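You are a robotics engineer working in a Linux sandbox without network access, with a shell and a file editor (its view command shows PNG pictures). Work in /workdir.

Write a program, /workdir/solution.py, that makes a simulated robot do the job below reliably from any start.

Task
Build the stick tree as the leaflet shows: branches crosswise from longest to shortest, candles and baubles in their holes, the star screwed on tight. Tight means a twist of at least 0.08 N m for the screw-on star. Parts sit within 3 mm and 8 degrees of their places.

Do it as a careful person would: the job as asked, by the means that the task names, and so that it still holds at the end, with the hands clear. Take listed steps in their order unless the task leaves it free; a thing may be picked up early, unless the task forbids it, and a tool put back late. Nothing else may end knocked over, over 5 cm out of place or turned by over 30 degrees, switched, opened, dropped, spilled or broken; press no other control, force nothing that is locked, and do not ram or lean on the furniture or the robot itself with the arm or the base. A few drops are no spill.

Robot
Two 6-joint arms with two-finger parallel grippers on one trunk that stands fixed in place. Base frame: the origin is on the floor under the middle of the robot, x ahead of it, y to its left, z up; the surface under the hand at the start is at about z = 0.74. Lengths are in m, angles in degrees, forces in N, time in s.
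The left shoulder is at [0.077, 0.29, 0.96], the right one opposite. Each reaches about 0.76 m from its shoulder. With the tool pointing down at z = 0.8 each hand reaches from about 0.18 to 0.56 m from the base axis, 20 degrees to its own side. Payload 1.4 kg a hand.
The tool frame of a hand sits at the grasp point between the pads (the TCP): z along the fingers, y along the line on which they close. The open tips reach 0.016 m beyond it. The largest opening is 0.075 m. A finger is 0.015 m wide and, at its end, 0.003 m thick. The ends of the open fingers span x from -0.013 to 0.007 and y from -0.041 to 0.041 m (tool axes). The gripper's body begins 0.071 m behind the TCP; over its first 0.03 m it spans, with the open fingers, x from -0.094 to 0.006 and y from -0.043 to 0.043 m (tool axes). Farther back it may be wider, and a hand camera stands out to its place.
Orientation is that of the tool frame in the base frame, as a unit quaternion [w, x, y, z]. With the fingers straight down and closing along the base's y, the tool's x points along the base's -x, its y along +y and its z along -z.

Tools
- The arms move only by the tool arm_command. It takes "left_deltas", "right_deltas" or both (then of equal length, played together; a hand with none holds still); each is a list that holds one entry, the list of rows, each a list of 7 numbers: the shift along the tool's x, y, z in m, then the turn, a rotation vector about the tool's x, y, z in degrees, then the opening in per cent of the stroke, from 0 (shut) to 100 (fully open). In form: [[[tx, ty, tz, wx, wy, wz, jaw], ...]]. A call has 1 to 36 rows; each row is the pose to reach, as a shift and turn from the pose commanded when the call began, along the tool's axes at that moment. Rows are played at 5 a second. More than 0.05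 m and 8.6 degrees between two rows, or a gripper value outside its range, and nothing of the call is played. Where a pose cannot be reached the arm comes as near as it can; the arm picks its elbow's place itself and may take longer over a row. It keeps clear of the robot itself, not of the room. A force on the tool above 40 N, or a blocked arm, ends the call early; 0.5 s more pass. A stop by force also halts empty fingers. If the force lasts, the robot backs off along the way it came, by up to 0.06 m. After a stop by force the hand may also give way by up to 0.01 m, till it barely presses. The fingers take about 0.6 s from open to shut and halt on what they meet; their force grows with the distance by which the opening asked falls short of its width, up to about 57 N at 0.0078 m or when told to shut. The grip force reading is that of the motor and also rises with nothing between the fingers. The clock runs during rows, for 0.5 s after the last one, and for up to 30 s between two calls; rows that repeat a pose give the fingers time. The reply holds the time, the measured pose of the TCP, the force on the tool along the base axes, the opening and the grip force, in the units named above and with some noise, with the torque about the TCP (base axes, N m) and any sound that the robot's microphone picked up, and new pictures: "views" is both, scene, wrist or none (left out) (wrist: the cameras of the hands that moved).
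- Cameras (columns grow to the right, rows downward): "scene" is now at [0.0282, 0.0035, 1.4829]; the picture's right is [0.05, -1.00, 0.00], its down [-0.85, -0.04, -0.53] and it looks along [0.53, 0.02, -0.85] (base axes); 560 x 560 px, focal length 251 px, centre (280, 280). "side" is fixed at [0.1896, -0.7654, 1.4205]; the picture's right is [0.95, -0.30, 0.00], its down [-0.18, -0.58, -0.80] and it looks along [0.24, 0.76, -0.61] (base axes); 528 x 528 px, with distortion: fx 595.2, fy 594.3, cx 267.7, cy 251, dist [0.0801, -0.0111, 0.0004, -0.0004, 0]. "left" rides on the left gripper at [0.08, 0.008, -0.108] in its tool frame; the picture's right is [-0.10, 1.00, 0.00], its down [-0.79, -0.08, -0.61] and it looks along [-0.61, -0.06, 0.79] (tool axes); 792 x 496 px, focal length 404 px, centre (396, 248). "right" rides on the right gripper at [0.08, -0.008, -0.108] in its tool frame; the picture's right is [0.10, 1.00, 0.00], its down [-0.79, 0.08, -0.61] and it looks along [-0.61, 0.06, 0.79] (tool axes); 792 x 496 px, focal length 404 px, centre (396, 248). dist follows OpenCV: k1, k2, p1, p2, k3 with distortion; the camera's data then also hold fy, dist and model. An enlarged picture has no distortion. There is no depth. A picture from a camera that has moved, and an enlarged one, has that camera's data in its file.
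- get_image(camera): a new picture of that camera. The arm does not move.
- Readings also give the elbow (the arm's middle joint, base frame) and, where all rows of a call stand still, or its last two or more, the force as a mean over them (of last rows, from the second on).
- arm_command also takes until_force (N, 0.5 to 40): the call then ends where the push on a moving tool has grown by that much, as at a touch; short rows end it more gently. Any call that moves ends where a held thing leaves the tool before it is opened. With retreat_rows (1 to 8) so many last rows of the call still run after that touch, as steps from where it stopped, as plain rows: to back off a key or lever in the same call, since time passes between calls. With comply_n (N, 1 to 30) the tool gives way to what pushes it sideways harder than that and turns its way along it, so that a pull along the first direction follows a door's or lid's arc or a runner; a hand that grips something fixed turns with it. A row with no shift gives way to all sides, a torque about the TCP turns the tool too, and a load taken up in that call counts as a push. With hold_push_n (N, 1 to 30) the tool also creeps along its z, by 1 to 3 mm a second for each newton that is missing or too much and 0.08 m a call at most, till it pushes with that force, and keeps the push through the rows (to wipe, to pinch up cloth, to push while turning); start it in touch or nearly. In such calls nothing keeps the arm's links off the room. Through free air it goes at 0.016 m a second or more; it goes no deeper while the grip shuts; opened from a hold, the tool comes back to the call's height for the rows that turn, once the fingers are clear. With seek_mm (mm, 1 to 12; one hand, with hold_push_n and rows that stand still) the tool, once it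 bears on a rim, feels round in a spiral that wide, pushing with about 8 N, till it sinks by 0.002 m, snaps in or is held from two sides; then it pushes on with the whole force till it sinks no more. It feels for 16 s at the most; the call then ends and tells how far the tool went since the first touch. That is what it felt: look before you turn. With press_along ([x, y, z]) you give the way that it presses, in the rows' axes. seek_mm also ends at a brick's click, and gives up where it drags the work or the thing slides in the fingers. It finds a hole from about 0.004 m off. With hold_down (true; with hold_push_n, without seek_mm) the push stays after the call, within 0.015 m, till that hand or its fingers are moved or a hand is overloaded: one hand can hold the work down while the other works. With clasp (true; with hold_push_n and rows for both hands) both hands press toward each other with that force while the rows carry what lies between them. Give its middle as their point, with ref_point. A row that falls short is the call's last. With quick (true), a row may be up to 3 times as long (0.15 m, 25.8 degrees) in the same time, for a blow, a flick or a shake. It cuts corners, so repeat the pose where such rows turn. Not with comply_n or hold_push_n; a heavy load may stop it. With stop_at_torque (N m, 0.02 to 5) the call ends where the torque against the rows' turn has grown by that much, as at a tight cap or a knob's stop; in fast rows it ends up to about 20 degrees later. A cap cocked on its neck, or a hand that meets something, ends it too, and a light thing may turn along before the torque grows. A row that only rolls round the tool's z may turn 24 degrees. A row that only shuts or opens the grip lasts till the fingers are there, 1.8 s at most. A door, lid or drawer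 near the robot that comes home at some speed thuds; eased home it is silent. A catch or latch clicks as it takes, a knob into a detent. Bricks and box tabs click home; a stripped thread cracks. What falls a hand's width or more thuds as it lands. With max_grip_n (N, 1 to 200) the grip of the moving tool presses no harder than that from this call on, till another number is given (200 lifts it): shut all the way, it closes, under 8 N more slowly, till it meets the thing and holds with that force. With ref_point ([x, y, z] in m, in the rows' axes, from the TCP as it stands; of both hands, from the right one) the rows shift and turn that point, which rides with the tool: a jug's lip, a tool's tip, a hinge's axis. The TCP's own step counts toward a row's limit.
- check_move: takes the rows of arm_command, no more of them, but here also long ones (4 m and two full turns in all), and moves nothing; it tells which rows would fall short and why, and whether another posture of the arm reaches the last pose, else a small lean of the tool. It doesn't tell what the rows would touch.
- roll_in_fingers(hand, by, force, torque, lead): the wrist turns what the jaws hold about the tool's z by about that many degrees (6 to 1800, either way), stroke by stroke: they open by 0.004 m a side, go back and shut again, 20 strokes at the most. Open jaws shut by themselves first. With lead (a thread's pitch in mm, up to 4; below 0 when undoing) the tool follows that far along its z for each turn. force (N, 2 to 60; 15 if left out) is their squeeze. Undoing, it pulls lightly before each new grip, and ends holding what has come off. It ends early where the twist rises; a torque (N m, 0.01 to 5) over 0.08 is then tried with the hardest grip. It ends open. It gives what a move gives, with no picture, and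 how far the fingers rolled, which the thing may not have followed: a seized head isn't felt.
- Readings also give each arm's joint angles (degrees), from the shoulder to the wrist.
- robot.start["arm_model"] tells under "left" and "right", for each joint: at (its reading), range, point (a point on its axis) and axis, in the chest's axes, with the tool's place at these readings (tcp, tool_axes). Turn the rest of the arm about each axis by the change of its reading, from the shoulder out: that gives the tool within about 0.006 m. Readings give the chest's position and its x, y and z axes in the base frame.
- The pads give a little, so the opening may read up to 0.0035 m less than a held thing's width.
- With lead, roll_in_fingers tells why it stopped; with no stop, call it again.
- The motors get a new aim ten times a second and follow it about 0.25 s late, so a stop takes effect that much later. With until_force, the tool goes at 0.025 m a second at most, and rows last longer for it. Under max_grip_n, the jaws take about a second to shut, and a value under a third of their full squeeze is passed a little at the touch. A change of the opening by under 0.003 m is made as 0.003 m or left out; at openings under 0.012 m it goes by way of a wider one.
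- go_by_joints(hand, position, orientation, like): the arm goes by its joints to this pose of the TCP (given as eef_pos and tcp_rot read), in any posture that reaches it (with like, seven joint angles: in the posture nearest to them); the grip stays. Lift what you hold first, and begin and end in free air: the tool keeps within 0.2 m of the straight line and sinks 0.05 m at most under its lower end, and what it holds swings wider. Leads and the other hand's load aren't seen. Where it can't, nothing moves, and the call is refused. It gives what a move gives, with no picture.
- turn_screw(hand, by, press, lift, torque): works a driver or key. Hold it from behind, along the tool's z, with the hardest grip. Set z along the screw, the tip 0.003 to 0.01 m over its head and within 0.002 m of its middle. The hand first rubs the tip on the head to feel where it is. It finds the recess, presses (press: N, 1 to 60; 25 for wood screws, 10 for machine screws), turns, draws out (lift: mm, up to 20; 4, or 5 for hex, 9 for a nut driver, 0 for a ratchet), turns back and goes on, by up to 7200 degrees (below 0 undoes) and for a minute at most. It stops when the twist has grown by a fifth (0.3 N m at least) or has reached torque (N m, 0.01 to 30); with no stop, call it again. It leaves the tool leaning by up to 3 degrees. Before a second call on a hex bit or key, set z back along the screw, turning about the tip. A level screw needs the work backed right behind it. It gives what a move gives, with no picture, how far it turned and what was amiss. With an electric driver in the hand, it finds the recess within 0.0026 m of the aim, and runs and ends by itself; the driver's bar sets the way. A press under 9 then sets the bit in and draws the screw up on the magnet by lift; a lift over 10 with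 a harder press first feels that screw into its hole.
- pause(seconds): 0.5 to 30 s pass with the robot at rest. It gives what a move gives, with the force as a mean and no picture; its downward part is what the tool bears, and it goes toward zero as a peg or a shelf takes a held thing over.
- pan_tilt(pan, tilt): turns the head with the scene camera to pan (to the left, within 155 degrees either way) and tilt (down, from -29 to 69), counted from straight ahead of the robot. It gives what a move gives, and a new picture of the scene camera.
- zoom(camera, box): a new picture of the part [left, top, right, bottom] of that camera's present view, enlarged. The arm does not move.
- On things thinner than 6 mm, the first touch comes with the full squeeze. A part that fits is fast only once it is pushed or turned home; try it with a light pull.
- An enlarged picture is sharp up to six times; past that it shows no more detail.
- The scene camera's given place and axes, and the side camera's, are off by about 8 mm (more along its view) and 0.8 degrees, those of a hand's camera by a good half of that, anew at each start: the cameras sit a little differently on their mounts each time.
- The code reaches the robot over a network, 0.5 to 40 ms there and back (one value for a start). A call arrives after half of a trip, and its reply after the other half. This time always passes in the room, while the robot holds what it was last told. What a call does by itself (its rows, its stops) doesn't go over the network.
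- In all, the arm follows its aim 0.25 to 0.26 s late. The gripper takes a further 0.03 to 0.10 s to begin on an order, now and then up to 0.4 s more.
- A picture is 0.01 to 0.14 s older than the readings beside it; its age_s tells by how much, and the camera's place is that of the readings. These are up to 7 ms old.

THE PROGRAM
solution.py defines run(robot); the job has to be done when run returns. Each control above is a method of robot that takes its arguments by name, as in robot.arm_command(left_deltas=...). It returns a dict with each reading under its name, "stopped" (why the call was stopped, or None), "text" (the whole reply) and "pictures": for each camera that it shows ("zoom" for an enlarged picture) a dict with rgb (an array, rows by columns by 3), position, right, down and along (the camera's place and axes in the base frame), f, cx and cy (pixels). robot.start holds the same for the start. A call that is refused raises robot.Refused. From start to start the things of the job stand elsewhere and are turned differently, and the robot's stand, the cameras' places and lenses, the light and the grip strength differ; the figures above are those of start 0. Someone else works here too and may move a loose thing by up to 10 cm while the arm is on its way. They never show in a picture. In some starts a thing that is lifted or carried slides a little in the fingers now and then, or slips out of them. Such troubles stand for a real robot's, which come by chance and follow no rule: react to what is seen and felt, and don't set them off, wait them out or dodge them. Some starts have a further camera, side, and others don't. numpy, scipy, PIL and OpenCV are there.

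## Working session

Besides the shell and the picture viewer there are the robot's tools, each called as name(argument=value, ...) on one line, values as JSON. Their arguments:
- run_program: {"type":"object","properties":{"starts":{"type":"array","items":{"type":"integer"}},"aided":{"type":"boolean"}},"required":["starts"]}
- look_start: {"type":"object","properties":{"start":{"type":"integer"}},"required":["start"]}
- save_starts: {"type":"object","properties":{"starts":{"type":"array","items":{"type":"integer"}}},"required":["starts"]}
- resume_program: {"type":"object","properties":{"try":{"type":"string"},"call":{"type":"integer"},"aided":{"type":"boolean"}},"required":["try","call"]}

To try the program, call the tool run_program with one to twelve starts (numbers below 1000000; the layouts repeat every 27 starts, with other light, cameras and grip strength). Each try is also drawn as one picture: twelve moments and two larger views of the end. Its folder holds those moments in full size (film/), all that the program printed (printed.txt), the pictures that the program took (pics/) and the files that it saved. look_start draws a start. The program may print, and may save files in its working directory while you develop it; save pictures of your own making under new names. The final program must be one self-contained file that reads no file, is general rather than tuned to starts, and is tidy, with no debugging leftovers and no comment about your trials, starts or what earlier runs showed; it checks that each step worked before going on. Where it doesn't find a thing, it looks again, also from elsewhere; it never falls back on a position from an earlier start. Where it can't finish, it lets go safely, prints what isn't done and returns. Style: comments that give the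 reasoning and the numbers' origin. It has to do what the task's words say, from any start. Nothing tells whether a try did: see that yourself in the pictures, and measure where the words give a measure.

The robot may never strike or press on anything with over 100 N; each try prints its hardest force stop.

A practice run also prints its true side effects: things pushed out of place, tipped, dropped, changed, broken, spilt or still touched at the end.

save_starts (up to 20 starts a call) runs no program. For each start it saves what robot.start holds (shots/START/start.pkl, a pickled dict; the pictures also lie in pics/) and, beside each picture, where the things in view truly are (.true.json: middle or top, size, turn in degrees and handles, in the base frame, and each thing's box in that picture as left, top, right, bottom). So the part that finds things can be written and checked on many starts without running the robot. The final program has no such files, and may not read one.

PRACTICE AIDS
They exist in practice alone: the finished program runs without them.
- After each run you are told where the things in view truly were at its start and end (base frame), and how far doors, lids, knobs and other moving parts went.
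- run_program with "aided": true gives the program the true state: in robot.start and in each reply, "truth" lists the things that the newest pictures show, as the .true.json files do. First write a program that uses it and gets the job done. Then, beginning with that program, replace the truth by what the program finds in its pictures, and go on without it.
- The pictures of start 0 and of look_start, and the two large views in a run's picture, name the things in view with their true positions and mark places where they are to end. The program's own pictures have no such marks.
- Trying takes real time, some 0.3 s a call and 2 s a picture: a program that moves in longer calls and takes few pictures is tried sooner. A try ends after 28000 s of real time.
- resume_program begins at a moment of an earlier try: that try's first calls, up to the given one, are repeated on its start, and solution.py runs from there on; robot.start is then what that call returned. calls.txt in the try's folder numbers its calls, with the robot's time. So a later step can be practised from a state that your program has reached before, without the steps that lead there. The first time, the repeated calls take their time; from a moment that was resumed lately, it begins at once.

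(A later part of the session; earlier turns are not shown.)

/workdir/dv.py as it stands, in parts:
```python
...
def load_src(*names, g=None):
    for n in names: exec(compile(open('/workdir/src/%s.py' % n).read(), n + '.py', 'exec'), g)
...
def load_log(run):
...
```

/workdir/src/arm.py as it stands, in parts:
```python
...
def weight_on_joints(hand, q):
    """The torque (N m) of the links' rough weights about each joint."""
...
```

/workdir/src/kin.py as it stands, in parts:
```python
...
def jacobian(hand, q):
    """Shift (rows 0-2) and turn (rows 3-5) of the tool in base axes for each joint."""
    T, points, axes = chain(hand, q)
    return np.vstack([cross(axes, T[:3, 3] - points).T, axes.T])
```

View /workdir/runs/013_start4/film.png

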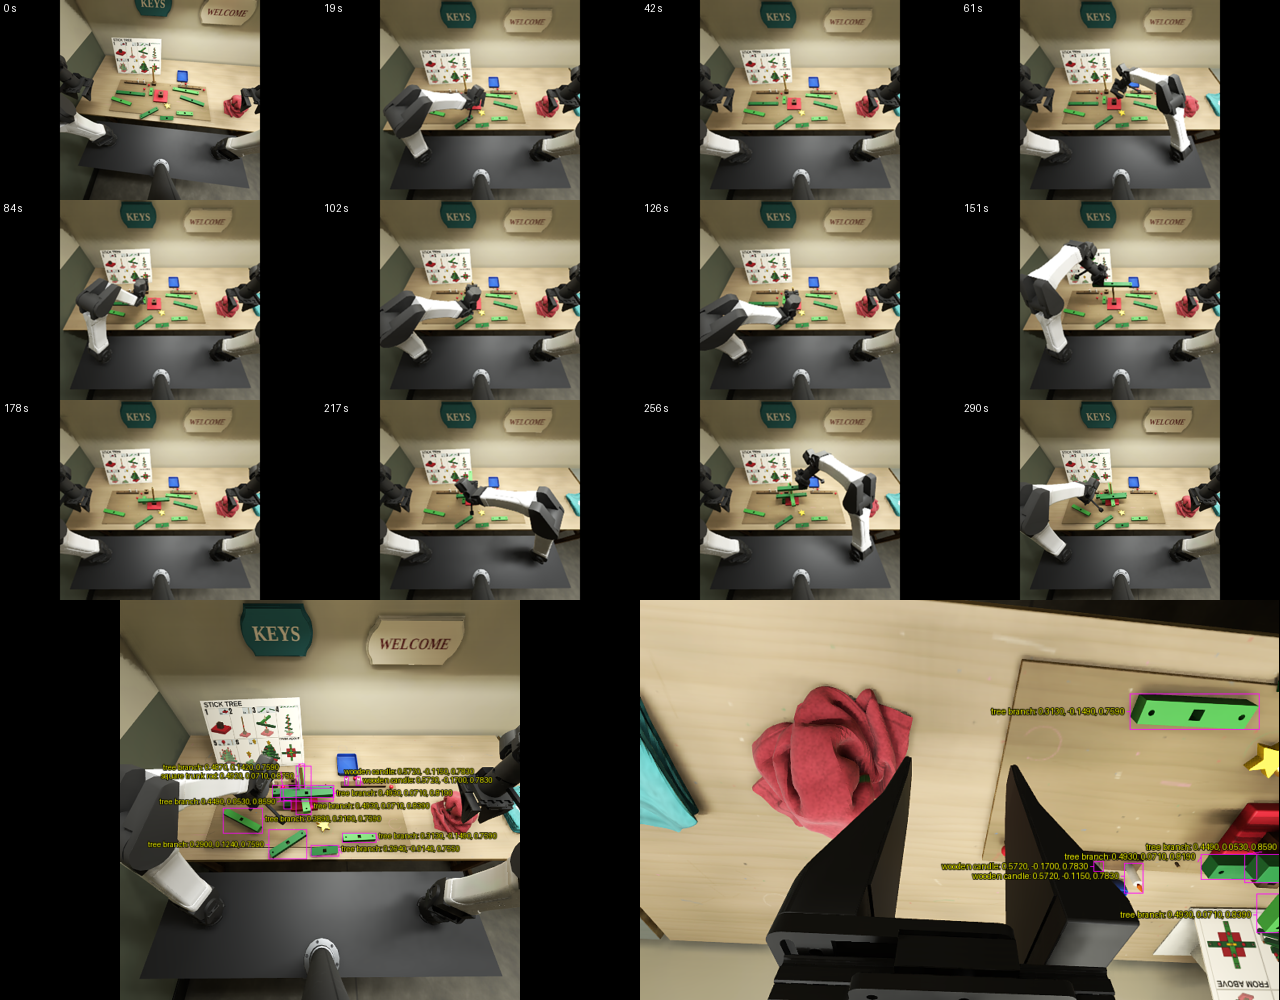

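```bash
cd /workdir && ls runs/013_start4 runs/013_start4/film; ls runs/013_start4/pics | tail -8; tail -22 runs/013_start4/calls.txt; python - <<'EOF'
import sys; sys.path.insert(0,'/workdir')
from dv import *
L=load_log('013_start4')
print(L[-1][3]['text'][:1500])
last=None
for e in L:
    t=e[3].get('truth')
    if t:
        if last is None: print(type(t), t if not isinstance(t,list) else t[0])
        last=t
        T=t if isinstance(t,list) else t.get('things')
        if e[0]>=160: print(e[0],e[1],[(x['name'][:12],x['centre']) for x in T if 'rod' in x['name'] or 'foot' in x['name'] or x['centre'][2]>0.8 ])
EOF
```

```text
runs/013_start4:
calls.txt
dev.txt
film
film.png
log.pkl
pics
printed.txt
solution.py
state_awake_44.pkl
state_branch1_107.pkl
state_branch2_134.pkl
state_branch3_168.pkl
state_rod_73.pkl

runs/013_start4/film:
00_0s.png
01_19s.png
02_42s.png
03_61s.png
04_84s.png
05_102s.png
06_126s.png
07_151s.png
08_178s.png
09_217s.png
10_256s.png
11_290s.png
201_left.json
201_left.png
203_left.json
203_left.png
208_left.json
208_left.png
212_left.json
212_left.png
161 253.6 s zoom
162 256.1 s arm_command
163 258.5 s arm_command
164 260.9 s arm_command
165 262.2 s arm_command
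166 264.4 s arm_command
167 264.4 s get_image
168 264.5 s zoom
169 270.7 s arm_command
170 275.7 s arm_command
171 275.8 s get_image
172 277.6 s arm_command
173 277.6 s get_image
174 279.0 s arm_command
175 280.5 s arm_command
176 282.1 s arm_command
177 283.6 s arm_command
178 283.7 s get_image
179 285.3 s arm_command
180 287.6 s arm_command
181 287.6 s get_image
182 290.2 s arm_command
time_s: 290.2
left_eef_pos: [0.4053, 0.2468, 0.8695]
left_tcp_rot: [0.309, -0.459, 0.816, 0.169]
left_ft_force: [0.4, 0.0, 0.1]
left_wrist_torque: [-0.03, 0.02, -0.01]
left_gripper_width: 0.0
left_finger_force: 38.6
left_joint angles: [21.2, 15.6, 0.0, 115.9, 39.1, 130.4, 76.5]
left_elbow: [0.1449, 0.2672, 1.2139]
right_eef_pos: [0.2677, -0.4209, 1.0025]
right_tcp_rot: [0.01, -0.012, 1.0, -0.008]
right_ft_force: [0.9, -1.4, 0.2]
right_wrist_torque: [-0.02, -0.01, 0.03]
right_gripper_width: 0.0442
right_finger_force: 0.1
right_joint angles: [-25.3, 0.3, 0.0, 98.9, 79.4, 90.3, -26.6]
right_elbow: [0.08, -0.3089, 1.2239]
left joints allow a turn about the tool's z of: [200.0, -40.0]
chest position: [-0.0002, -0.0001, 0.96]
chest axes: [[1.0, 0.0, 0.0], [0.0, 1.0, 0.0], [0.0, 0.0, 1.0]]
head pan, tilt: [0.0, 58.0]
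stopped in row 6 (left hand): the held thing left the tool; the commanded pose is now the measured one
<class 'list'> {'name': 'square trunk rod', 'centre': [0.574, 0.125, 0.855], 'size': [0.012, 0.012, 0.212], 'yaw': -90.0, 'tilt': 0, 'foot_top_z': [0.749, 0.961]}
160 get_image [('square trunk', [0.493, 0.071, 0.875]), ('tree branch', [0.493, 0.071, 0.819]), ('tree branch', [0.493, 0.071, 0.839]), ('tree branch', [0.45, 0.053, 0.998])]
161 zoom [('square trunk', [0.493, 0.071, 0.875]), ('tree branch', [0.493, 0.071, 0.819]), ('tree branch', [0.493, 0.071, 0.839]), ('tree branch', [0.45, 0.053, 0.998])]
162 arm_command [('square trunk', [0.493, 0.071, 0.875]), ('tree branch', [0.493, 0.071, 0.819]), ('tree branch', [0.493, 0.071, 0.839]), ('tree branch', [0.449, 0.053, 0.966])]
163 arm_command [('square trunk', [0.493, 0.071, 0.875]), ('tree branch', [0.493, 0.071, 0.819]), ('tree branch', [0.493, 0.071, 0.839]), ('tree branch', [0.45, 0.053, 0.912])]
164 arm_command [('square trunk', [0.493, 0.071, 0.875]), ('tree branch', [0.493, 0.071, 0.819]), ('tree branch', [0.493, 0.071, 0.839]), ('tree branch', [0.449, 0.053, 0.859])]
165 arm_command [('square trunk', [0.492, 0.071, 0.875]), ('tree branch', [0.493, 0.071, 0.819]), ('tree branch', [0.493, 0.071, 0.839]), ('tree branch', [0.449, 0.053, 0.859])]
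166 arm_command [('square trunk', [0.492, 0.071, 0.875]), ('tree branch', [0.493, 0.071, 0.819]), ('tree branch', [0.493, 0.071, 0.839]), ('tree branch', [0.449, 0.053, 0.859])]
167 get_image [('square trunk', [0.492, 0.071, 0.875]), ('tree branch', [0.493, 0.071, 0.819]), ('tree branch', [0.493, 0.071, 0.839]), ('tree branch', [0.449, 0.053, 0.859])]
168 zoom [('square trunk', [0.492, 0.071, 0.875]), ('tree branch', [0.493, 0.071, 0.819]), ('tree branch', [0.493, 0.071, 0.839]), ('tree branch', [0.449, 0.053, 0.859])]
169 arm_command [('square trunk', [0.492, 0.071, 0.875]), ('tree branch', [0.493, 0.071, 0.819]), ('tree branch', [0.493, 0.071, 0.839]), ('tree branch', [0.449, 0.053, 0.859])]
170 arm_command [('square trunk', [0.492, 0.071, 0.875]), ('tree branch', [0.493, 0.071, 0.819]), ('tree branch', [0.493, 0.071, 0.839]), ('tree branch', [0.449, 0.053, 0.859])]
171 get_image [('square trunk', [0.492, 0.071, 0.875]), ('tree branch', [0.493, 0.071, 0.819]), ('tree branch', [0.493, 0.071, 0.839]), ('tree branch', [0.449, 0.053, 0.859])]
172 arm_command [('square trunk', [0.492, 0.071, 0.875]), ('tree branch', [0.493, 0.071, 0.819]), ('tree branch', [0.493, 0.071, 0.839]), ('tree branch', [0.449, 0.053, 0.859])]
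173 get_image [('square trunk', [0.492, 0.071, 0.875]), ('tree branch', [0.493, 0.071, 0.819]), ('tree branch', [0.493, 0.071, 0.839]), ('tree branch', [0.449, 0.053, 0.859])]
174 arm_command [('square trunk', [0.492, 0.071, 0.875]), ('tree branch', [0.493, 0.071, 0.819]), ('tree branch', [0.493, 0.071, 0.839]), ('tree branch', [0.449, 0.053, 0.859])]
175 arm_command [('square trunk', [0.492, 0.071, 0.875]), ('tree branch', [0.493, 0.071, 0.819]), ('tree branch', [0.493, 0.071, 0.839]), ('tree branch', [0.449, 0.053, 0.859])]
176 arm_command [('square trunk', [0.492, 0.071, 0.875]), ('tree branch', [0.493, 0.071, 0.819]), ('tree branch', [0.493, 0.071, 0.839]), ('tree branch', [0.449, 0.053, 0.859])]
177 arm_command [('square trunk', [0.492, 0.071, 0.875]), ('tree branch', [0.493, 0.071, 0.819]), ('tree branch', [0.493, 0.071, 0.839]), ('tree branch', [0.449, 0.053, 0.859])]
178 get_image [('square trunk', [0.492, 0.071, 0.875]), ('tree branch', [0.493, 0.071, 0.819]), ('tree branch', [0.493, 0.071, 0.839]), ('tree branch', [0.449, 0.053, 0.859])]
179 arm_command [('square trunk', [0.492, 0.071, 0.875]), ('tree branch', [0.493, 0.071, 0.819]), ('tree branch', [0.493, 0.071, 0.839]), ('tree branch', [0.449, 0.053, 0.859])]
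180 arm_command [('square trunk', [0.492, 0.071, 0.875]), ('tree branch', [0.493, 0.071, 0.819]), ('tree branch', [0.493, 0.071, 0.839]), ('tree branch', [0.449, 0.053, 0.859]), ('tree branch', [0.37, 0.369, 0.804])]
181 get_image [('square trunk', [0.492, 0.071, 0.875]), ('tree branch', [0.493, 0.071, 0.819]), ('tree branch', [0.493, 0.071, 0.839]), ('tree branch', [0.449, 0.053, 0.859]), ('tree branch', [0.37, 0.369, 0.804])]
182 arm_command [('square trunk', [0.492, 0.071, 0.875]), ('tree branch', [0.493, 0.071, 0.819]), ('tree branch', [0.493, 0.071, 0.839]), ('tree branch', [0.449, 0.053, 0.859])]
```

```bash
cd /workdir && cat > tr.py <<'EOF'
"""tr.py RUN [name] : changes of the truth over a run"""
from dv import *
L=load_log(sys.argv[1]); pat=sys.argv[2] if len(sys.argv)>2 else ''; lo=int(sys.argv[3]) if len(sys.argv)>3 else 0; hi=int(sys.argv[4]) if len(sys.argv)>4 else 99999; seen={}
for e in L:
    k={}
    for x in e[3].get('truth') or []:
        key=(x['name'].split()[-1],round(max(x['size']),3)); 
        if key[0] in('candle','bauble'): key=key+(tuple(np.round(x['centre'],2)),)
        v=(x['centre'],x['yaw'],x['tilt'])
        if pat in str(key) and (key not in seen or np.abs(np.subtract(seen[key][0],v[0])).max()>0.0015 or abs(seen[key][1]-v[1])>1.5 or abs(seen[key][2]-v[2])>1):
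            if lo<=e[0]<=hi: print(e[0],e[1],key[:2],*v)
            seen[key]=v
EOF
python tr.py 013_start4 '' 55 135; grep -n "left " runs/013_start4/dev.txt | grep -v "travel\|calib\|fetch\|fingers"
```

```text
57 arm_command ('rod', 0.212) [0.574, 0.127, 0.855] -91.0 1
58 arm_command ('rod', 0.212) [0.573, 0.127, 0.897] -91.0 1
60 arm_command ('rod', 0.212) [0.45, 0.049, 0.928] -90.0 1
64 arm_command ('rod', 0.212) [0.448, 0.051, 0.918] -90.0 0
65 arm_command ('rod', 0.212) [0.449, 0.049, 0.92] -90.0 0
68 arm_command ('rod', 0.212) [0.448, 0.05, 0.891] -90.0 0
69 arm_command ('rod', 0.212) [0.448, 0.05, 0.875] -90.0 0
85 arm_command ('branch', 0.25) [0.449, 0.312, 0.805] -90.0 0
87 arm_command ('branch', 0.25) [0.447, 0.052, 1.003] -90.0 0
90 arm_command ('branch', 0.25) [0.45, 0.051, 0.997] -88.0 0
95 arm_command ('branch', 0.25) [0.451, 0.049, 0.999] -87.0 1
100 arm_command ('branch', 0.25) [0.45, 0.05, 0.968] -87.0 1
101 arm_command ('rod', 0.212) [0.449, 0.05, 0.875] -88.0 0
101 arm_command ('branch', 0.25) [0.449, 0.051, 0.918] -87.0 1
102 arm_command ('branch', 0.25) [0.449, 0.051, 0.868] -87.0 1
103 arm_command ('branch', 0.25) [0.449, 0.05, 0.819] -87.0 1
119 arm_command ('branch', 0.225) [0.523, -0.16, 0.802] 83.0 0
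121 arm_command ('branch', 0.225) [0.45, 0.054, 1.003] 4.0 1
124 arm_command ('branch', 0.225) [0.449, 0.054, 0.996] 5.0 1
127 arm_command ('rod', 0.212) [0.449, 0.052, 0.875] -89.0 1
127 arm_command ('branch', 0.225) [0.449, 0.054, 0.97] 5.0 1
128 arm_command ('rod', 0.212) [0.459, 0.054, 0.875] -86.0 2
128 arm_command ('branch', 0.25) [0.46, 0.053, 0.819] -85.0 0
128 arm_command ('branch', 0.225) [0.457, 0.057, 0.965] 4.0 5
129 arm_command ('rod', 0.212) [0.469, 0.06, 0.875] -87.0 2
129 arm_command ('branch', 0.25) [0.471, 0.059, 0.819] -87.0 0
129 arm_command ('branch', 0.225) [0.466, 0.062, 0.965] 3.0 7
130 arm_command ('rod', 0.212) [0.49, 0.07, 0.874] -87.0 2
130 arm_command ('branch', 0.25) [0.492, 0.071, 0.819] -87.0 0
130 arm_command ('branch', 0.225) [0.487, 0.068, 0.964] 3.0 7
130 arm_command ('branch', 0.075) [0.487, 0.142, 0.759] -176.0 0
131 arm_command ('rod', 0.212) [0.493, 0.071, 0.875] -82.0 0
131 arm_command ('branch', 0.25) [0.493, 0.071, 0.819] -85.0 0
131 arm_command ('branch', 0.225) [0.493, 0.071, 0.839] 12.0 0
62:[73] left rod 0.96 [-0.2  0.4  0.3  1.9  2.5  2.2] rod [-0.2  0.4  0.3  1.9  2.5  2.2]
91:[107] left branch 1 0.97 [ -0.   -0.8  -0.   10.8  -6.2 -15.9] rod [-0.4  0.8  0.  -8.7  2.8 74.9]
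113:[134] left branch 2 0.08 [ -0.   -3.6 -17.1 -12.6  -1.7  -6.2] rod [ -0.4   0.5  -0.  -10.2   4.5  81.8]
142:[168] left branch 3 0.97 [ -0.1   1.5  -0.2  14.8 -16.3   3.4] rod [ -0.4   0.5  -0.  -10.2   4.5  81.8]
```

```bash
cd /workdir && python tr.py 013_start0 '' 105 160; echo; python tr.py 013_start18 '' 100 142; echo; python tr.py 013_start9 '' 60 104; grep -h "line up\|lowered" runs/013_start4/dev.txt | sed -n 10,18p;  grep -h "line up\|lowered\|left br" runs/013_start18/dev.txt | sed -n 5,22p
```

```text
118 arm_command ('branch', 0.225) [0.508, -0.262, 0.804] -90.0 0
120 arm_command ('branch', 0.225) [0.481, -0.005, 1.011] -177.0 1
121 arm_command ('branch', 0.225) [0.445, 0.001, 1.003] 178.0 0
124 arm_command ('branch', 0.225) [0.445, -0.001, 0.997] 178.0 1
127 arm_command ('branch', 0.225) [0.446, 0.0, 0.968] 178.0 1
128 arm_command ('branch', 0.225) [0.446, 0.0, 0.925] 178.0 1
129 arm_command ('branch', 0.225) [0.447, 0.001, 0.883] 178.0 1
130 arm_command ('rod', 0.212) [0.447, 0.001, 0.875] -90.0 2
130 arm_command ('branch', 0.225) [0.448, 0.001, 0.84] 178.0 1
144 arm_command ('branch', 0.2) [0.393, -0.295, 0.799] 101.0 0
146 arm_command ('branch', 0.2) [0.448, 0.003, 1.003] 88.0 1
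149 arm_command ('branch', 0.2) [0.446, 0.001, 0.998] 89.0 1
150 arm_command ('branch', 0.2) [0.445, 0.002, 0.996] 89.0 1
152 arm_command ('branch', 0.2) [0.445, 0.002, 0.998] 89.0 1
155 arm_command ('rod', 0.212) [0.45, -0.001, 0.875] -91.0 1
155 arm_command ('branch', 0.225) [0.449, -0.001, 0.839] 179.0 0
155 arm_command ('branch', 0.2) [0.449, -0.001, 0.981] 88.0 4
156 arm_command ('rod', 0.212) [0.451, -0.004, 0.875] -89.0 3
156 arm_command ('branch', 0.25) [0.45, -0.002, 0.819] -90.0 0
156 arm_command ('branch', 0.225) [0.45, -0.003, 0.839] -180.0 0
156 arm_command ('branch', 0.2) [0.452, -0.002, 0.98] 85.0 32
157 arm_command ('rod', 0.212) [0.447, -0.017, 0.875] -86.0 1
157 arm_command ('branch', 0.25) [0.446, -0.018, 0.82] -86.0 4
157 arm_command ('branch', 0.225) [0.446, -0.018, 0.841] -176.0 3
157 arm_command ('branch', 0.2) [0.45, 0.022, 0.922] 83.0 68
159 arm_command ('rod', 0.212) [0.447, -0.02, 0.875] -86.0 2
159 arm_command ('branch', 0.25) [0.446, -0.018, 0.819] -86.0 0
159 arm_command ('branch', 0.225) [0.446, -0.019, 0.839] -176.0 0
159 arm_command ('branch', 0.2) [0.454, 0.017, 0.924] 89.0 66

100 arm_command ('branch', 0.25) [0.501, -0.051, 0.819] -91.0 0
114 arm_command ('branch', 0.225) [0.556, -0.313, 0.803] -90.0 0
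116 arm_command ('branch', 0.225) [0.5, -0.051, 0.999] -1.0 5
119 arm_command ('branch', 0.225) [0.501, -0.053, 0.986] -1.0 7
121 arm_command ('branch', 0.225) [0.501, -0.051, 0.989] -1.0 7
122 arm_command ('branch', 0.225) [0.5, -0.051, 0.987] -1.0 7
125 arm_command ('branch', 0.225) [0.502, -0.053, 0.987] -1.0 5
127 arm_command ('branch', 0.225) [0.503, -0.055, 0.986] -1.0 5
130 arm_command ('branch', 0.225) [0.504, -0.052, 0.991] -1.0 5
131 arm_command ('branch', 0.225) [0.503, -0.053, 0.986] -1.0 5
132 arm_command ('branch', 0.225) [0.503, -0.052, 0.984] -1.0 7
135 arm_command ('rod', 0.212) [0.503, -0.052, 0.875] -90.0 2
135 arm_command ('branch', 0.225) [0.506, -0.051, 0.966] -1.0 5
136 arm_command ('rod', 0.212) [0.505, -0.05, 0.875] -91.0 2
136 arm_command ('branch', 0.25) [0.503, -0.051, 0.819] -91.0 0
136 arm_command ('branch', 0.225) [0.507, -0.049, 0.922] -1.0 4
137 arm_command ('branch', 0.225) [0.506, -0.049, 0.881] -1.0 4
138 arm_command ('rod', 0.212) [0.509, -0.049, 0.875] -91.0 1
138 arm_command ('branch', 0.25) [0.508, -0.049, 0.819] -91.0 1
138 arm_command ('branch', 0.225) [0.508, -0.049, 0.84] -1.0 3
139 arm_command ('branch', 0.225) [0.508, -0.049, 0.839] -1.0 0

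62 arm_command ('rod', 0.212) [0.45, -0.049, 0.891] -92.0 1
63 arm_command ('rod', 0.212) [0.449, -0.048, 0.882] -91.0 1
64 arm_command ('rod', 0.212) [0.45, -0.051, 0.875] -90.0 0
80 arm_command ('branch', 0.25) [0.427, 0.317, 0.804] 87.0 0
82 arm_command ('branch', 0.25) [0.438, -0.072, 1.096] -78.0 6
83 arm_command ('branch', 0.25) [0.453, -0.049, 1.008] -89.0 2
86 arm_command ('branch', 0.25) [0.449, -0.046, 0.997] -90.0 0
87 arm_command ('branch', 0.25) [0.452, -0.044, 0.999] -90.0 1
88 arm_command ('branch', 0.25) [0.452, -0.044, 1.002] -90.0 1
89 arm_command ('branch', 0.25) [0.451, -0.044, 1.0] -90.0 1
92 arm_command ('branch', 0.25) [0.448, -0.044, 0.995] -91.0 1
93 arm_command ('branch', 0.25) [0.448, -0.045, 0.998] -91.0 1
94 arm_command ('branch', 0.25) [0.448, -0.045, 1.0] -91.0 1
97 arm_command ('branch', 0.25) [0.448, -0.049, 0.984] -91.0 3
98 arm_command ('rod', 0.212) [0.454, -0.059, 0.875] -92.0 3
98 arm_command ('branch', 0.25) [0.456, -0.061, 0.974] -93.0 12
99 arm_command ('rod', 0.212) [0.465, -0.075, 0.875] -93.0 2
99 arm_command ('branch', 0.25) [0.467, -0.073, 0.974] -95.0 17
100 arm_command ('rod', 0.212) [0.482, -0.096, 0.875] -93.0 1
100 arm_command ('branch', 0.25) [0.482, -0.092, 0.974] -96.0 20
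100 arm_command ('bauble', 0.031) [0.595, -0.102, 0.757] 68.0 75
101 arm_command ('rod', 0.212) [0.478, -0.1, 0.875] -90.0 0
101 arm_command ('branch', 0.25) [0.457, -0.043, 0.889] 64.0 112
102 arm_command ('branch', 0.25) [0.454, -0.044, 0.89] 70.0 109
[102] lowered to 0.048 [-0.3  0.4 -0.1 -2.1  1.8  2. ]
[103] lowered to -0.002 [ 0.1 -0.4  1.3 -3.9 -3.1  0.6]
[123] line up branch 2 score 0.98 [-0.71 -0.79 -6.77] [-0.1  0.1  0.2]
[126] line up branch 2 score 0.98 [ 0.07 -0.92  0.74] [-0.2  0.1  0.1]
[127] lowered to 0.128 [ 0.5  0.6  2.8  2.5 -3.8  2.7]
[128] lowered to 0.085 [  9.    4.7  33.9  34.6 -81.6 -18.1]
[129] lowered to 0.041 [  18.5   10.7   73.    88.8 -156.3  -27. ]
[130] lowered to -0.002 [  37.8   18.9  106.4  128.5 -270.8  -46.9]
[147] line up branch 3 score 0.99 [-1.63 -1.65 -8.95] [-0.2  0.5 -0.1]
[88] line up branch 1 score 0.99 [ 2.37  1.79 -3.67] [ 1.1 -0.1 -1.2]
[93] line up branch 1 score 0.95 [-1.19 -1.29  0.3 ] [ 0.1  0.6 -0.2]
[96] line up branch 1 score 0.96 [-0.3  -0.29  1.49] [ 0.2 -0.1 -0.1]
[97] lowered to 0.148 [ 0.3  0.1  1.1 -1.3 -0.9 -3. ]
[98] lowered to 0.098 [ 0.1  0.3  1.   0.9 -3.2  2.8]
[99] lowered to 0.048 [-0.3  0.2  1.3  1.3  1.7 -1.9]
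[100] lowered to -0.002 [-0.9  0.1  2.7  2.1  3.3 -1.5]
[104] left branch 1 0.97 [-0.3  0.3  0.   4.  -3.8 -0.2] rod [  1.6  -1.3   0.2  -2.5   1.7 -21.5]
[118] line up branch 2 score 0.73 [ 0.64 -0.62 -8.54] [-0.5 -1.5  0.2]
[124] line up branch 2 score 0.71 [ 1.27 -0.68 -0.7 ] [-0.2 -1.5  0. ]
[129] line up branch 2 score 0.71 [0.16 3.18 1.17] [-0.3  0.   0.1]
[134] line up branch 2 score 0.65 [ 0.2  -0.14  0.87] [-0.  -0.9 -0.1]
[135] lowered to 0.128 [  1.9   1.4   8.2   8.2 -20.1  -2.8]
[136] lowered to 0.085 [  3.2   2.6   7.5  19.7 -26.9  -1.6]
[137] lowered to 0.041 [  2.9   2.1   9.3  19.  -25.8  -0.7]
[138] lowered to -0.002 [  5.3   3.   10.2  14.6 -34.4  -4.2]
[142] left branch 2 0.94 [  5.    0.5   0.3   4.8 -24.5 -31.1] rod [ 2.1  0.5  0.1 -2.1 24.7  6.3]
[175] line up branch 3 score 0.99 [ 0.64 -1.   -2.99] [ 0.1 -0.2 -1.9]
```

```bash
cd /workdir && python lk.py 013_start9 0.8 2 96 && cp tmp/a.png tmp/b.png && python lk.py 013_start18 0.8 2 134 && python - <<'EOF'
import cv2,numpy as np
a=cv2.imread('/workdir/tmp/b.png'); b=cv2.imread('/workdir/tmp/a.png'); print(a.shape,b.shape)
w=max(a.shape[1],b.shape[1]); M=np.zeros((a.shape[0]+b.shape[0],w,3),np.uint8); M[:a.shape[0],:a.shape[1]]=a; M[a.shape[0]:,:b.shape[1]]=b; cv2.imwrite('/workdir/tmp/a.png',M)
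EOF
```

```text
(448, 1268, 3) (448, 1268, 3)
```

View /workdir/tmp/a.png

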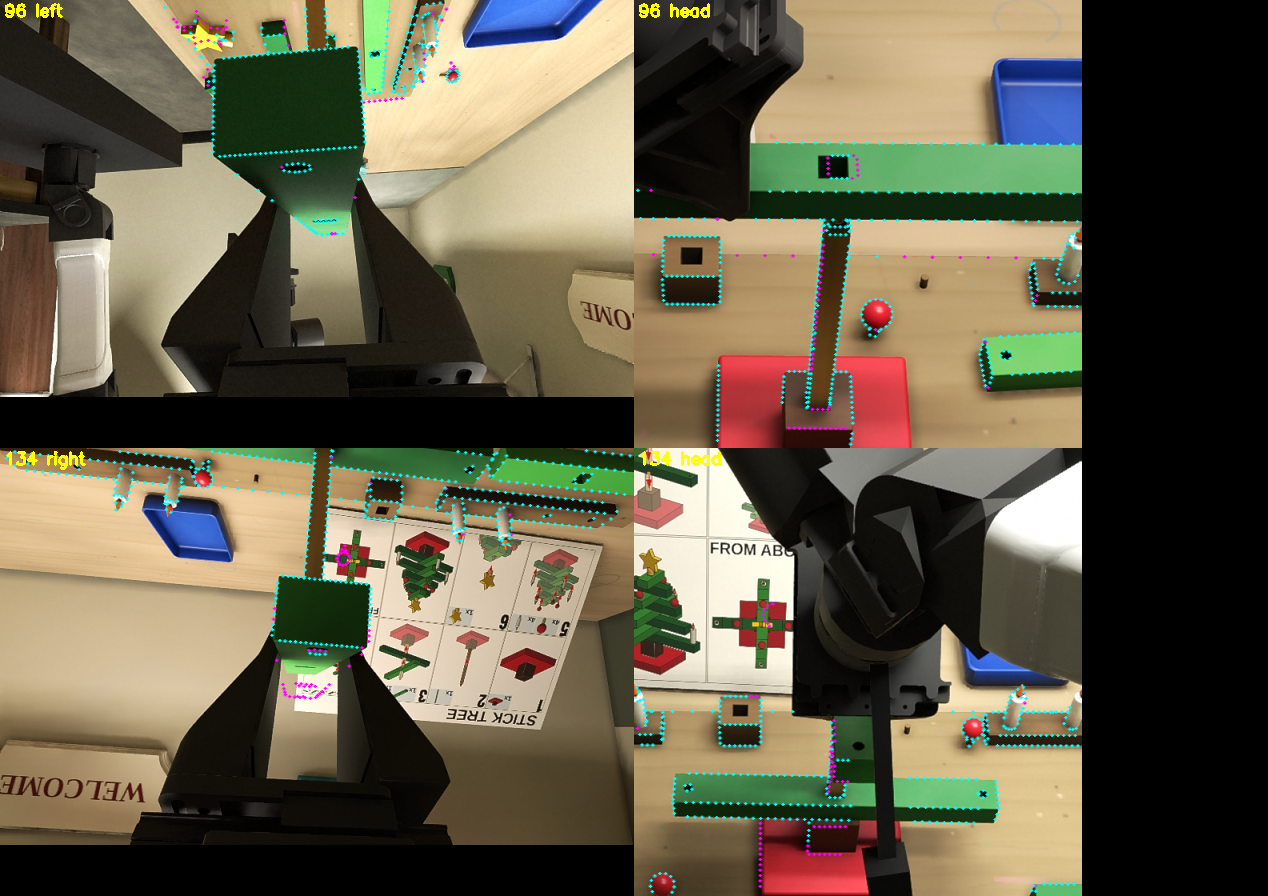

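```bash
cd /workdir && cat > t28.py <<'EOF'
from dv import *
load_src('head','kin','shapes','fit','parts','body','survey','arm',g=globals())
D=[]
for run in sys.argv[1:]:
    for e in load_log(run):
        if e[1]=='note' and e[2]['tag']=='lag': D.append(dict(e[2],run=run,n=e[0]))
pickle.dump(D,open('tmp/lags.pkl','wb'))
for name,sel in (('long',lambda d:d['way']>0.3),('mid',lambda d:0.03<d['way']<=0.3),('short',lambda d:d['way']<=0.03)):
  for full in (1,0):
    E=np.array([jacobian(d['hand'],d['q'])@((d['told']-d['lag'])) for d in D if sel(d) and (d['going']!=0).all()==full]); 
    if len(E): print(name,'all moving' if full else 'some stuck',len(E),'median abs',(np.median(abs(E[:,:3]),0)*1480).round(2),'mean',np.median(E[:,:3]*1000,0).round(2),np.degrees(np.median(abs(E[:,3:]),0)*1.48).round(2))
for j in range(6):
    S=[d for d in D if d['going'][j]!=0 and abs(d['told']-d['lag']).max()<0.03]
    g=np.array([d['going'][j] for d in S]); t=np.array([weight_on_joints(d['hand'],d['q'])[j] for d in S]); v=np.degrees([abs(d['last'][j]) for d in S]); y=np.degrees([d['lag'][j]-d['load'][j] for d in S]); ld=np.degrees([d['load'][j] for d in S])
    A=np.c_[g,g*abs(t),np.ones(len(S)),t,g*np.minimum(v,3),ld]; k=np.linalg.lstsq(A,y,rcond=None)[0]; print(j+1,len(S),'g,g|t|,1,t,g*v,load',k.round(3),'res %.2f'%(A@k-y).std(), 'tau',t.min().round(1),t.max().round(1))
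    keys=sorted({(d['run'],d['hand']) for d in S}); r=y-A@k
    print('    ',[ (np.mean([x*d['going'][j] for x,d in zip(r,S) if (d['run'],d['hand'])==key]).round(2).item(),np.mean([x for x,d in zip(r,S) if (d['run'],d['hand'])==key]).round(2).item()) for key in keys])
EOF
python t28.py 013_start0 013_start18 013_start4 013_start9; grep -h "   settle" runs/013_start4/dev.txt | sed -n 1,44p | cut -c1-70 | paste - -
```

```text
long all moving 115 median abs [1.21 1.15 1.53] mean [-0.   -0.03  0.27] [0.25 0.24 0.19]
long some stuck 5 median abs [1.23 0.8  4.06] mean [-0.83  0.54 -1.3 ] [0.47 0.79 0.26]
mid all moving 47 median abs [0.82 0.96 0.58] mean [ 0.02 -0.12 -0.13] [0.18 0.17 0.19]
mid some stuck 44 median abs [1.17 1.09 1.18] mean [-0.28 -0.25 -0.31] [0.16 0.29 0.13]
short all moving 92 median abs [1.07 0.78 1.22] mean [0.05 0.02 0.08] [0.18 0.18 0.13]
short some stuck 5 median abs [0.33 2.31 1.44] mean [-0.03  1.37  0.24] [0.31 0.46 0.26]
1 267 g,g|t|,1,t,g*v,load [ 0.35  -0.    -0.018  0.    -0.009  0.   ] res 0.15 tau 0.0 0.0
     [(-0.04, 0.01), (0.07, 0.03), (0.1, 0.02), (-0.02, 0.01), (0.07, -0.02), (-0.04, -0.01), (-0.07, -0.06), (-0.09, 0.04)]
2 296 g,g|t|,1,t,g*v,load [ 0.259  0.096 -0.105 -0.003  0.029  0.128] res 0.22 tau 5.1 14.6
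     [(-0.07, 0.01), (-0.02, -0.01), (0.07, 0.03), (0.01, 0.03), (-0.01, -0.05), (0.03, 0.02), (0.01, -0.02), (0.01, -0.07)]
3 293 g,g|t|,1,t,g*v,load [ 0.844 -0.002  0.491  0.057  0.083  0.267] res 0.38 tau -6.1 -3.1
     [(-0.06, -0.05), (0.13, 0.01), (-0.02, 0.15), (-0.08, 0.07), (0.04, -0.07), (0.01, 0.05), (0.08, -0.09), (-0.05, -0.15)]
4 297 g,g|t|,1,t,g*v,load [ 0.49   0.448  0.004 -0.033  0.054 -0.199] res 0.31 tau -0.4 1.3
     [(-0.04, -0.04), (0.02, -0.0), (0.01, 0.08), (-0.04, 0.06), (-0.04, -0.0), (0.03, 0.02), (0.13, -0.09), (-0.02, -0.14)]
5 264 g,g|t|,1,t,g*v,load [ 0.485  1.378  0.018 -0.313  0.099 -0.137] res 0.15 tau -0.4 0.3
     [(-0.02, 0.01), (0.09, -0.05), (0.03, 0.09), (-0.03, -0.05), (0.02, 0.02), (-0.0, 0.01), (0.01, 0.02), (-0.1, -0.02)]
6 273 g,g|t|,1,t,g*v,load [  0.537 -36.454   0.007  31.915   0.062  13.929] res 0.19 tau -0.0 0.0
     [(0.05, 0.0), (0.04, -0.03), (0.11, -0.04), (0.01, -0.02), (-0.06, -0.01), (-0.06, 0.05), (-0.05, 0.07), (-0.04, -0.04)]
[49]    settle [ 2.9  0.3 -4.5] back [-0.8  0.3  1.5]	[50]    settle [-0.2  1.  -1.7] back 
[51]    settle [0.7 1.2 0.4] back 	[52]    settle [1.  1.  0.7] back 
[53]    settle [1.  0.9 0.8] back 	[54]    settle [0.6 1.4 0.2] back 
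[55]    settle [1.2 0.9 0.9] back 	[64]    settle [ 0.7 -1.6  2.3] back [0.6 0.2 1.9]
[65]    settle [0.  0.3 0.7] back 	[79]    settle [-0.  -2.3 -5. ] back [0.7 1.  0.8]
[80]    settle [ 0.4 -1.5  0.8] back 	[81]    settle [-1.  -0.9  0. ] back 
[82]    settle [-0.2 -0.1  0.5] back 	[90]    settle [-0.6 -1.2  0.3] back [0.7 0.3 0.7]
[91]    settle [-0.8 -0.8 -1. ] back 	[92]    settle [ 0.6 -0.1  0.3] back 
[94]    settle [2.7 0.1 0.6] back [0.7 0.3 0.7]	[95]    settle [ 0.8  0.8 -0.8] back 
[96]    settle [-0.1  1.1 -1.3] back 	[97]    settle [ 0.1  1.1 -0.9] back 
[113]    settle [ 2.   3.2 -2.9] back [-0.5 -1.   1. ]	[114]    settle [-0.4  0.6 -1.8] back 
[115]    settle [-1.5  0.3 -2.2] back 	[116]    settle [ 0.9  0.1 -0.8] back 
[124]    settle [-0.3 -0.6  0.5] back [ 0.  -0.1  1.1]	[139]    settle [ 1.   2.5 -4.8] back [-0.5 -1.4  3.1]
[140]    settle [-0.5  0.4  0.2] back 	[148]    settle [ 0.8 -0.2 -0.4] back [ 0.6 -0.5  2. ]
[149]    settle [ 1.  -0.7  1.4] back 	[150]    settle [ 1.7 -1.4  0.2] back 
[151]    settle [ 0.6 -2.  -3.7] back 	[153]    settle [-0.3 -1.3 -3.8] back [ 0.6 -0.5  2. ]
[154]    settle [-0.4 -0.6  1. ] back 	[156]    settle [ 0.7 -1.1  1.8] back [ 0.6 -0.5  2. ]
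[157]    settle [ 1.3 -0.7  1.5] back 	[158]    settle [ 1.4 -0.9  2.1] back 
[159]    settle [ 1.1 -1.  -0.6] back 	[174]    settle [-0.6  0.8 -4.7] back [-0.4 -1.5  3.8]
[175]    settle [1.7 0.3 0.4] back 	[176]    settle [1.8 0.3 0.4] back 
[177]    settle [ 0.2  0.6 -0.5] back 	
```

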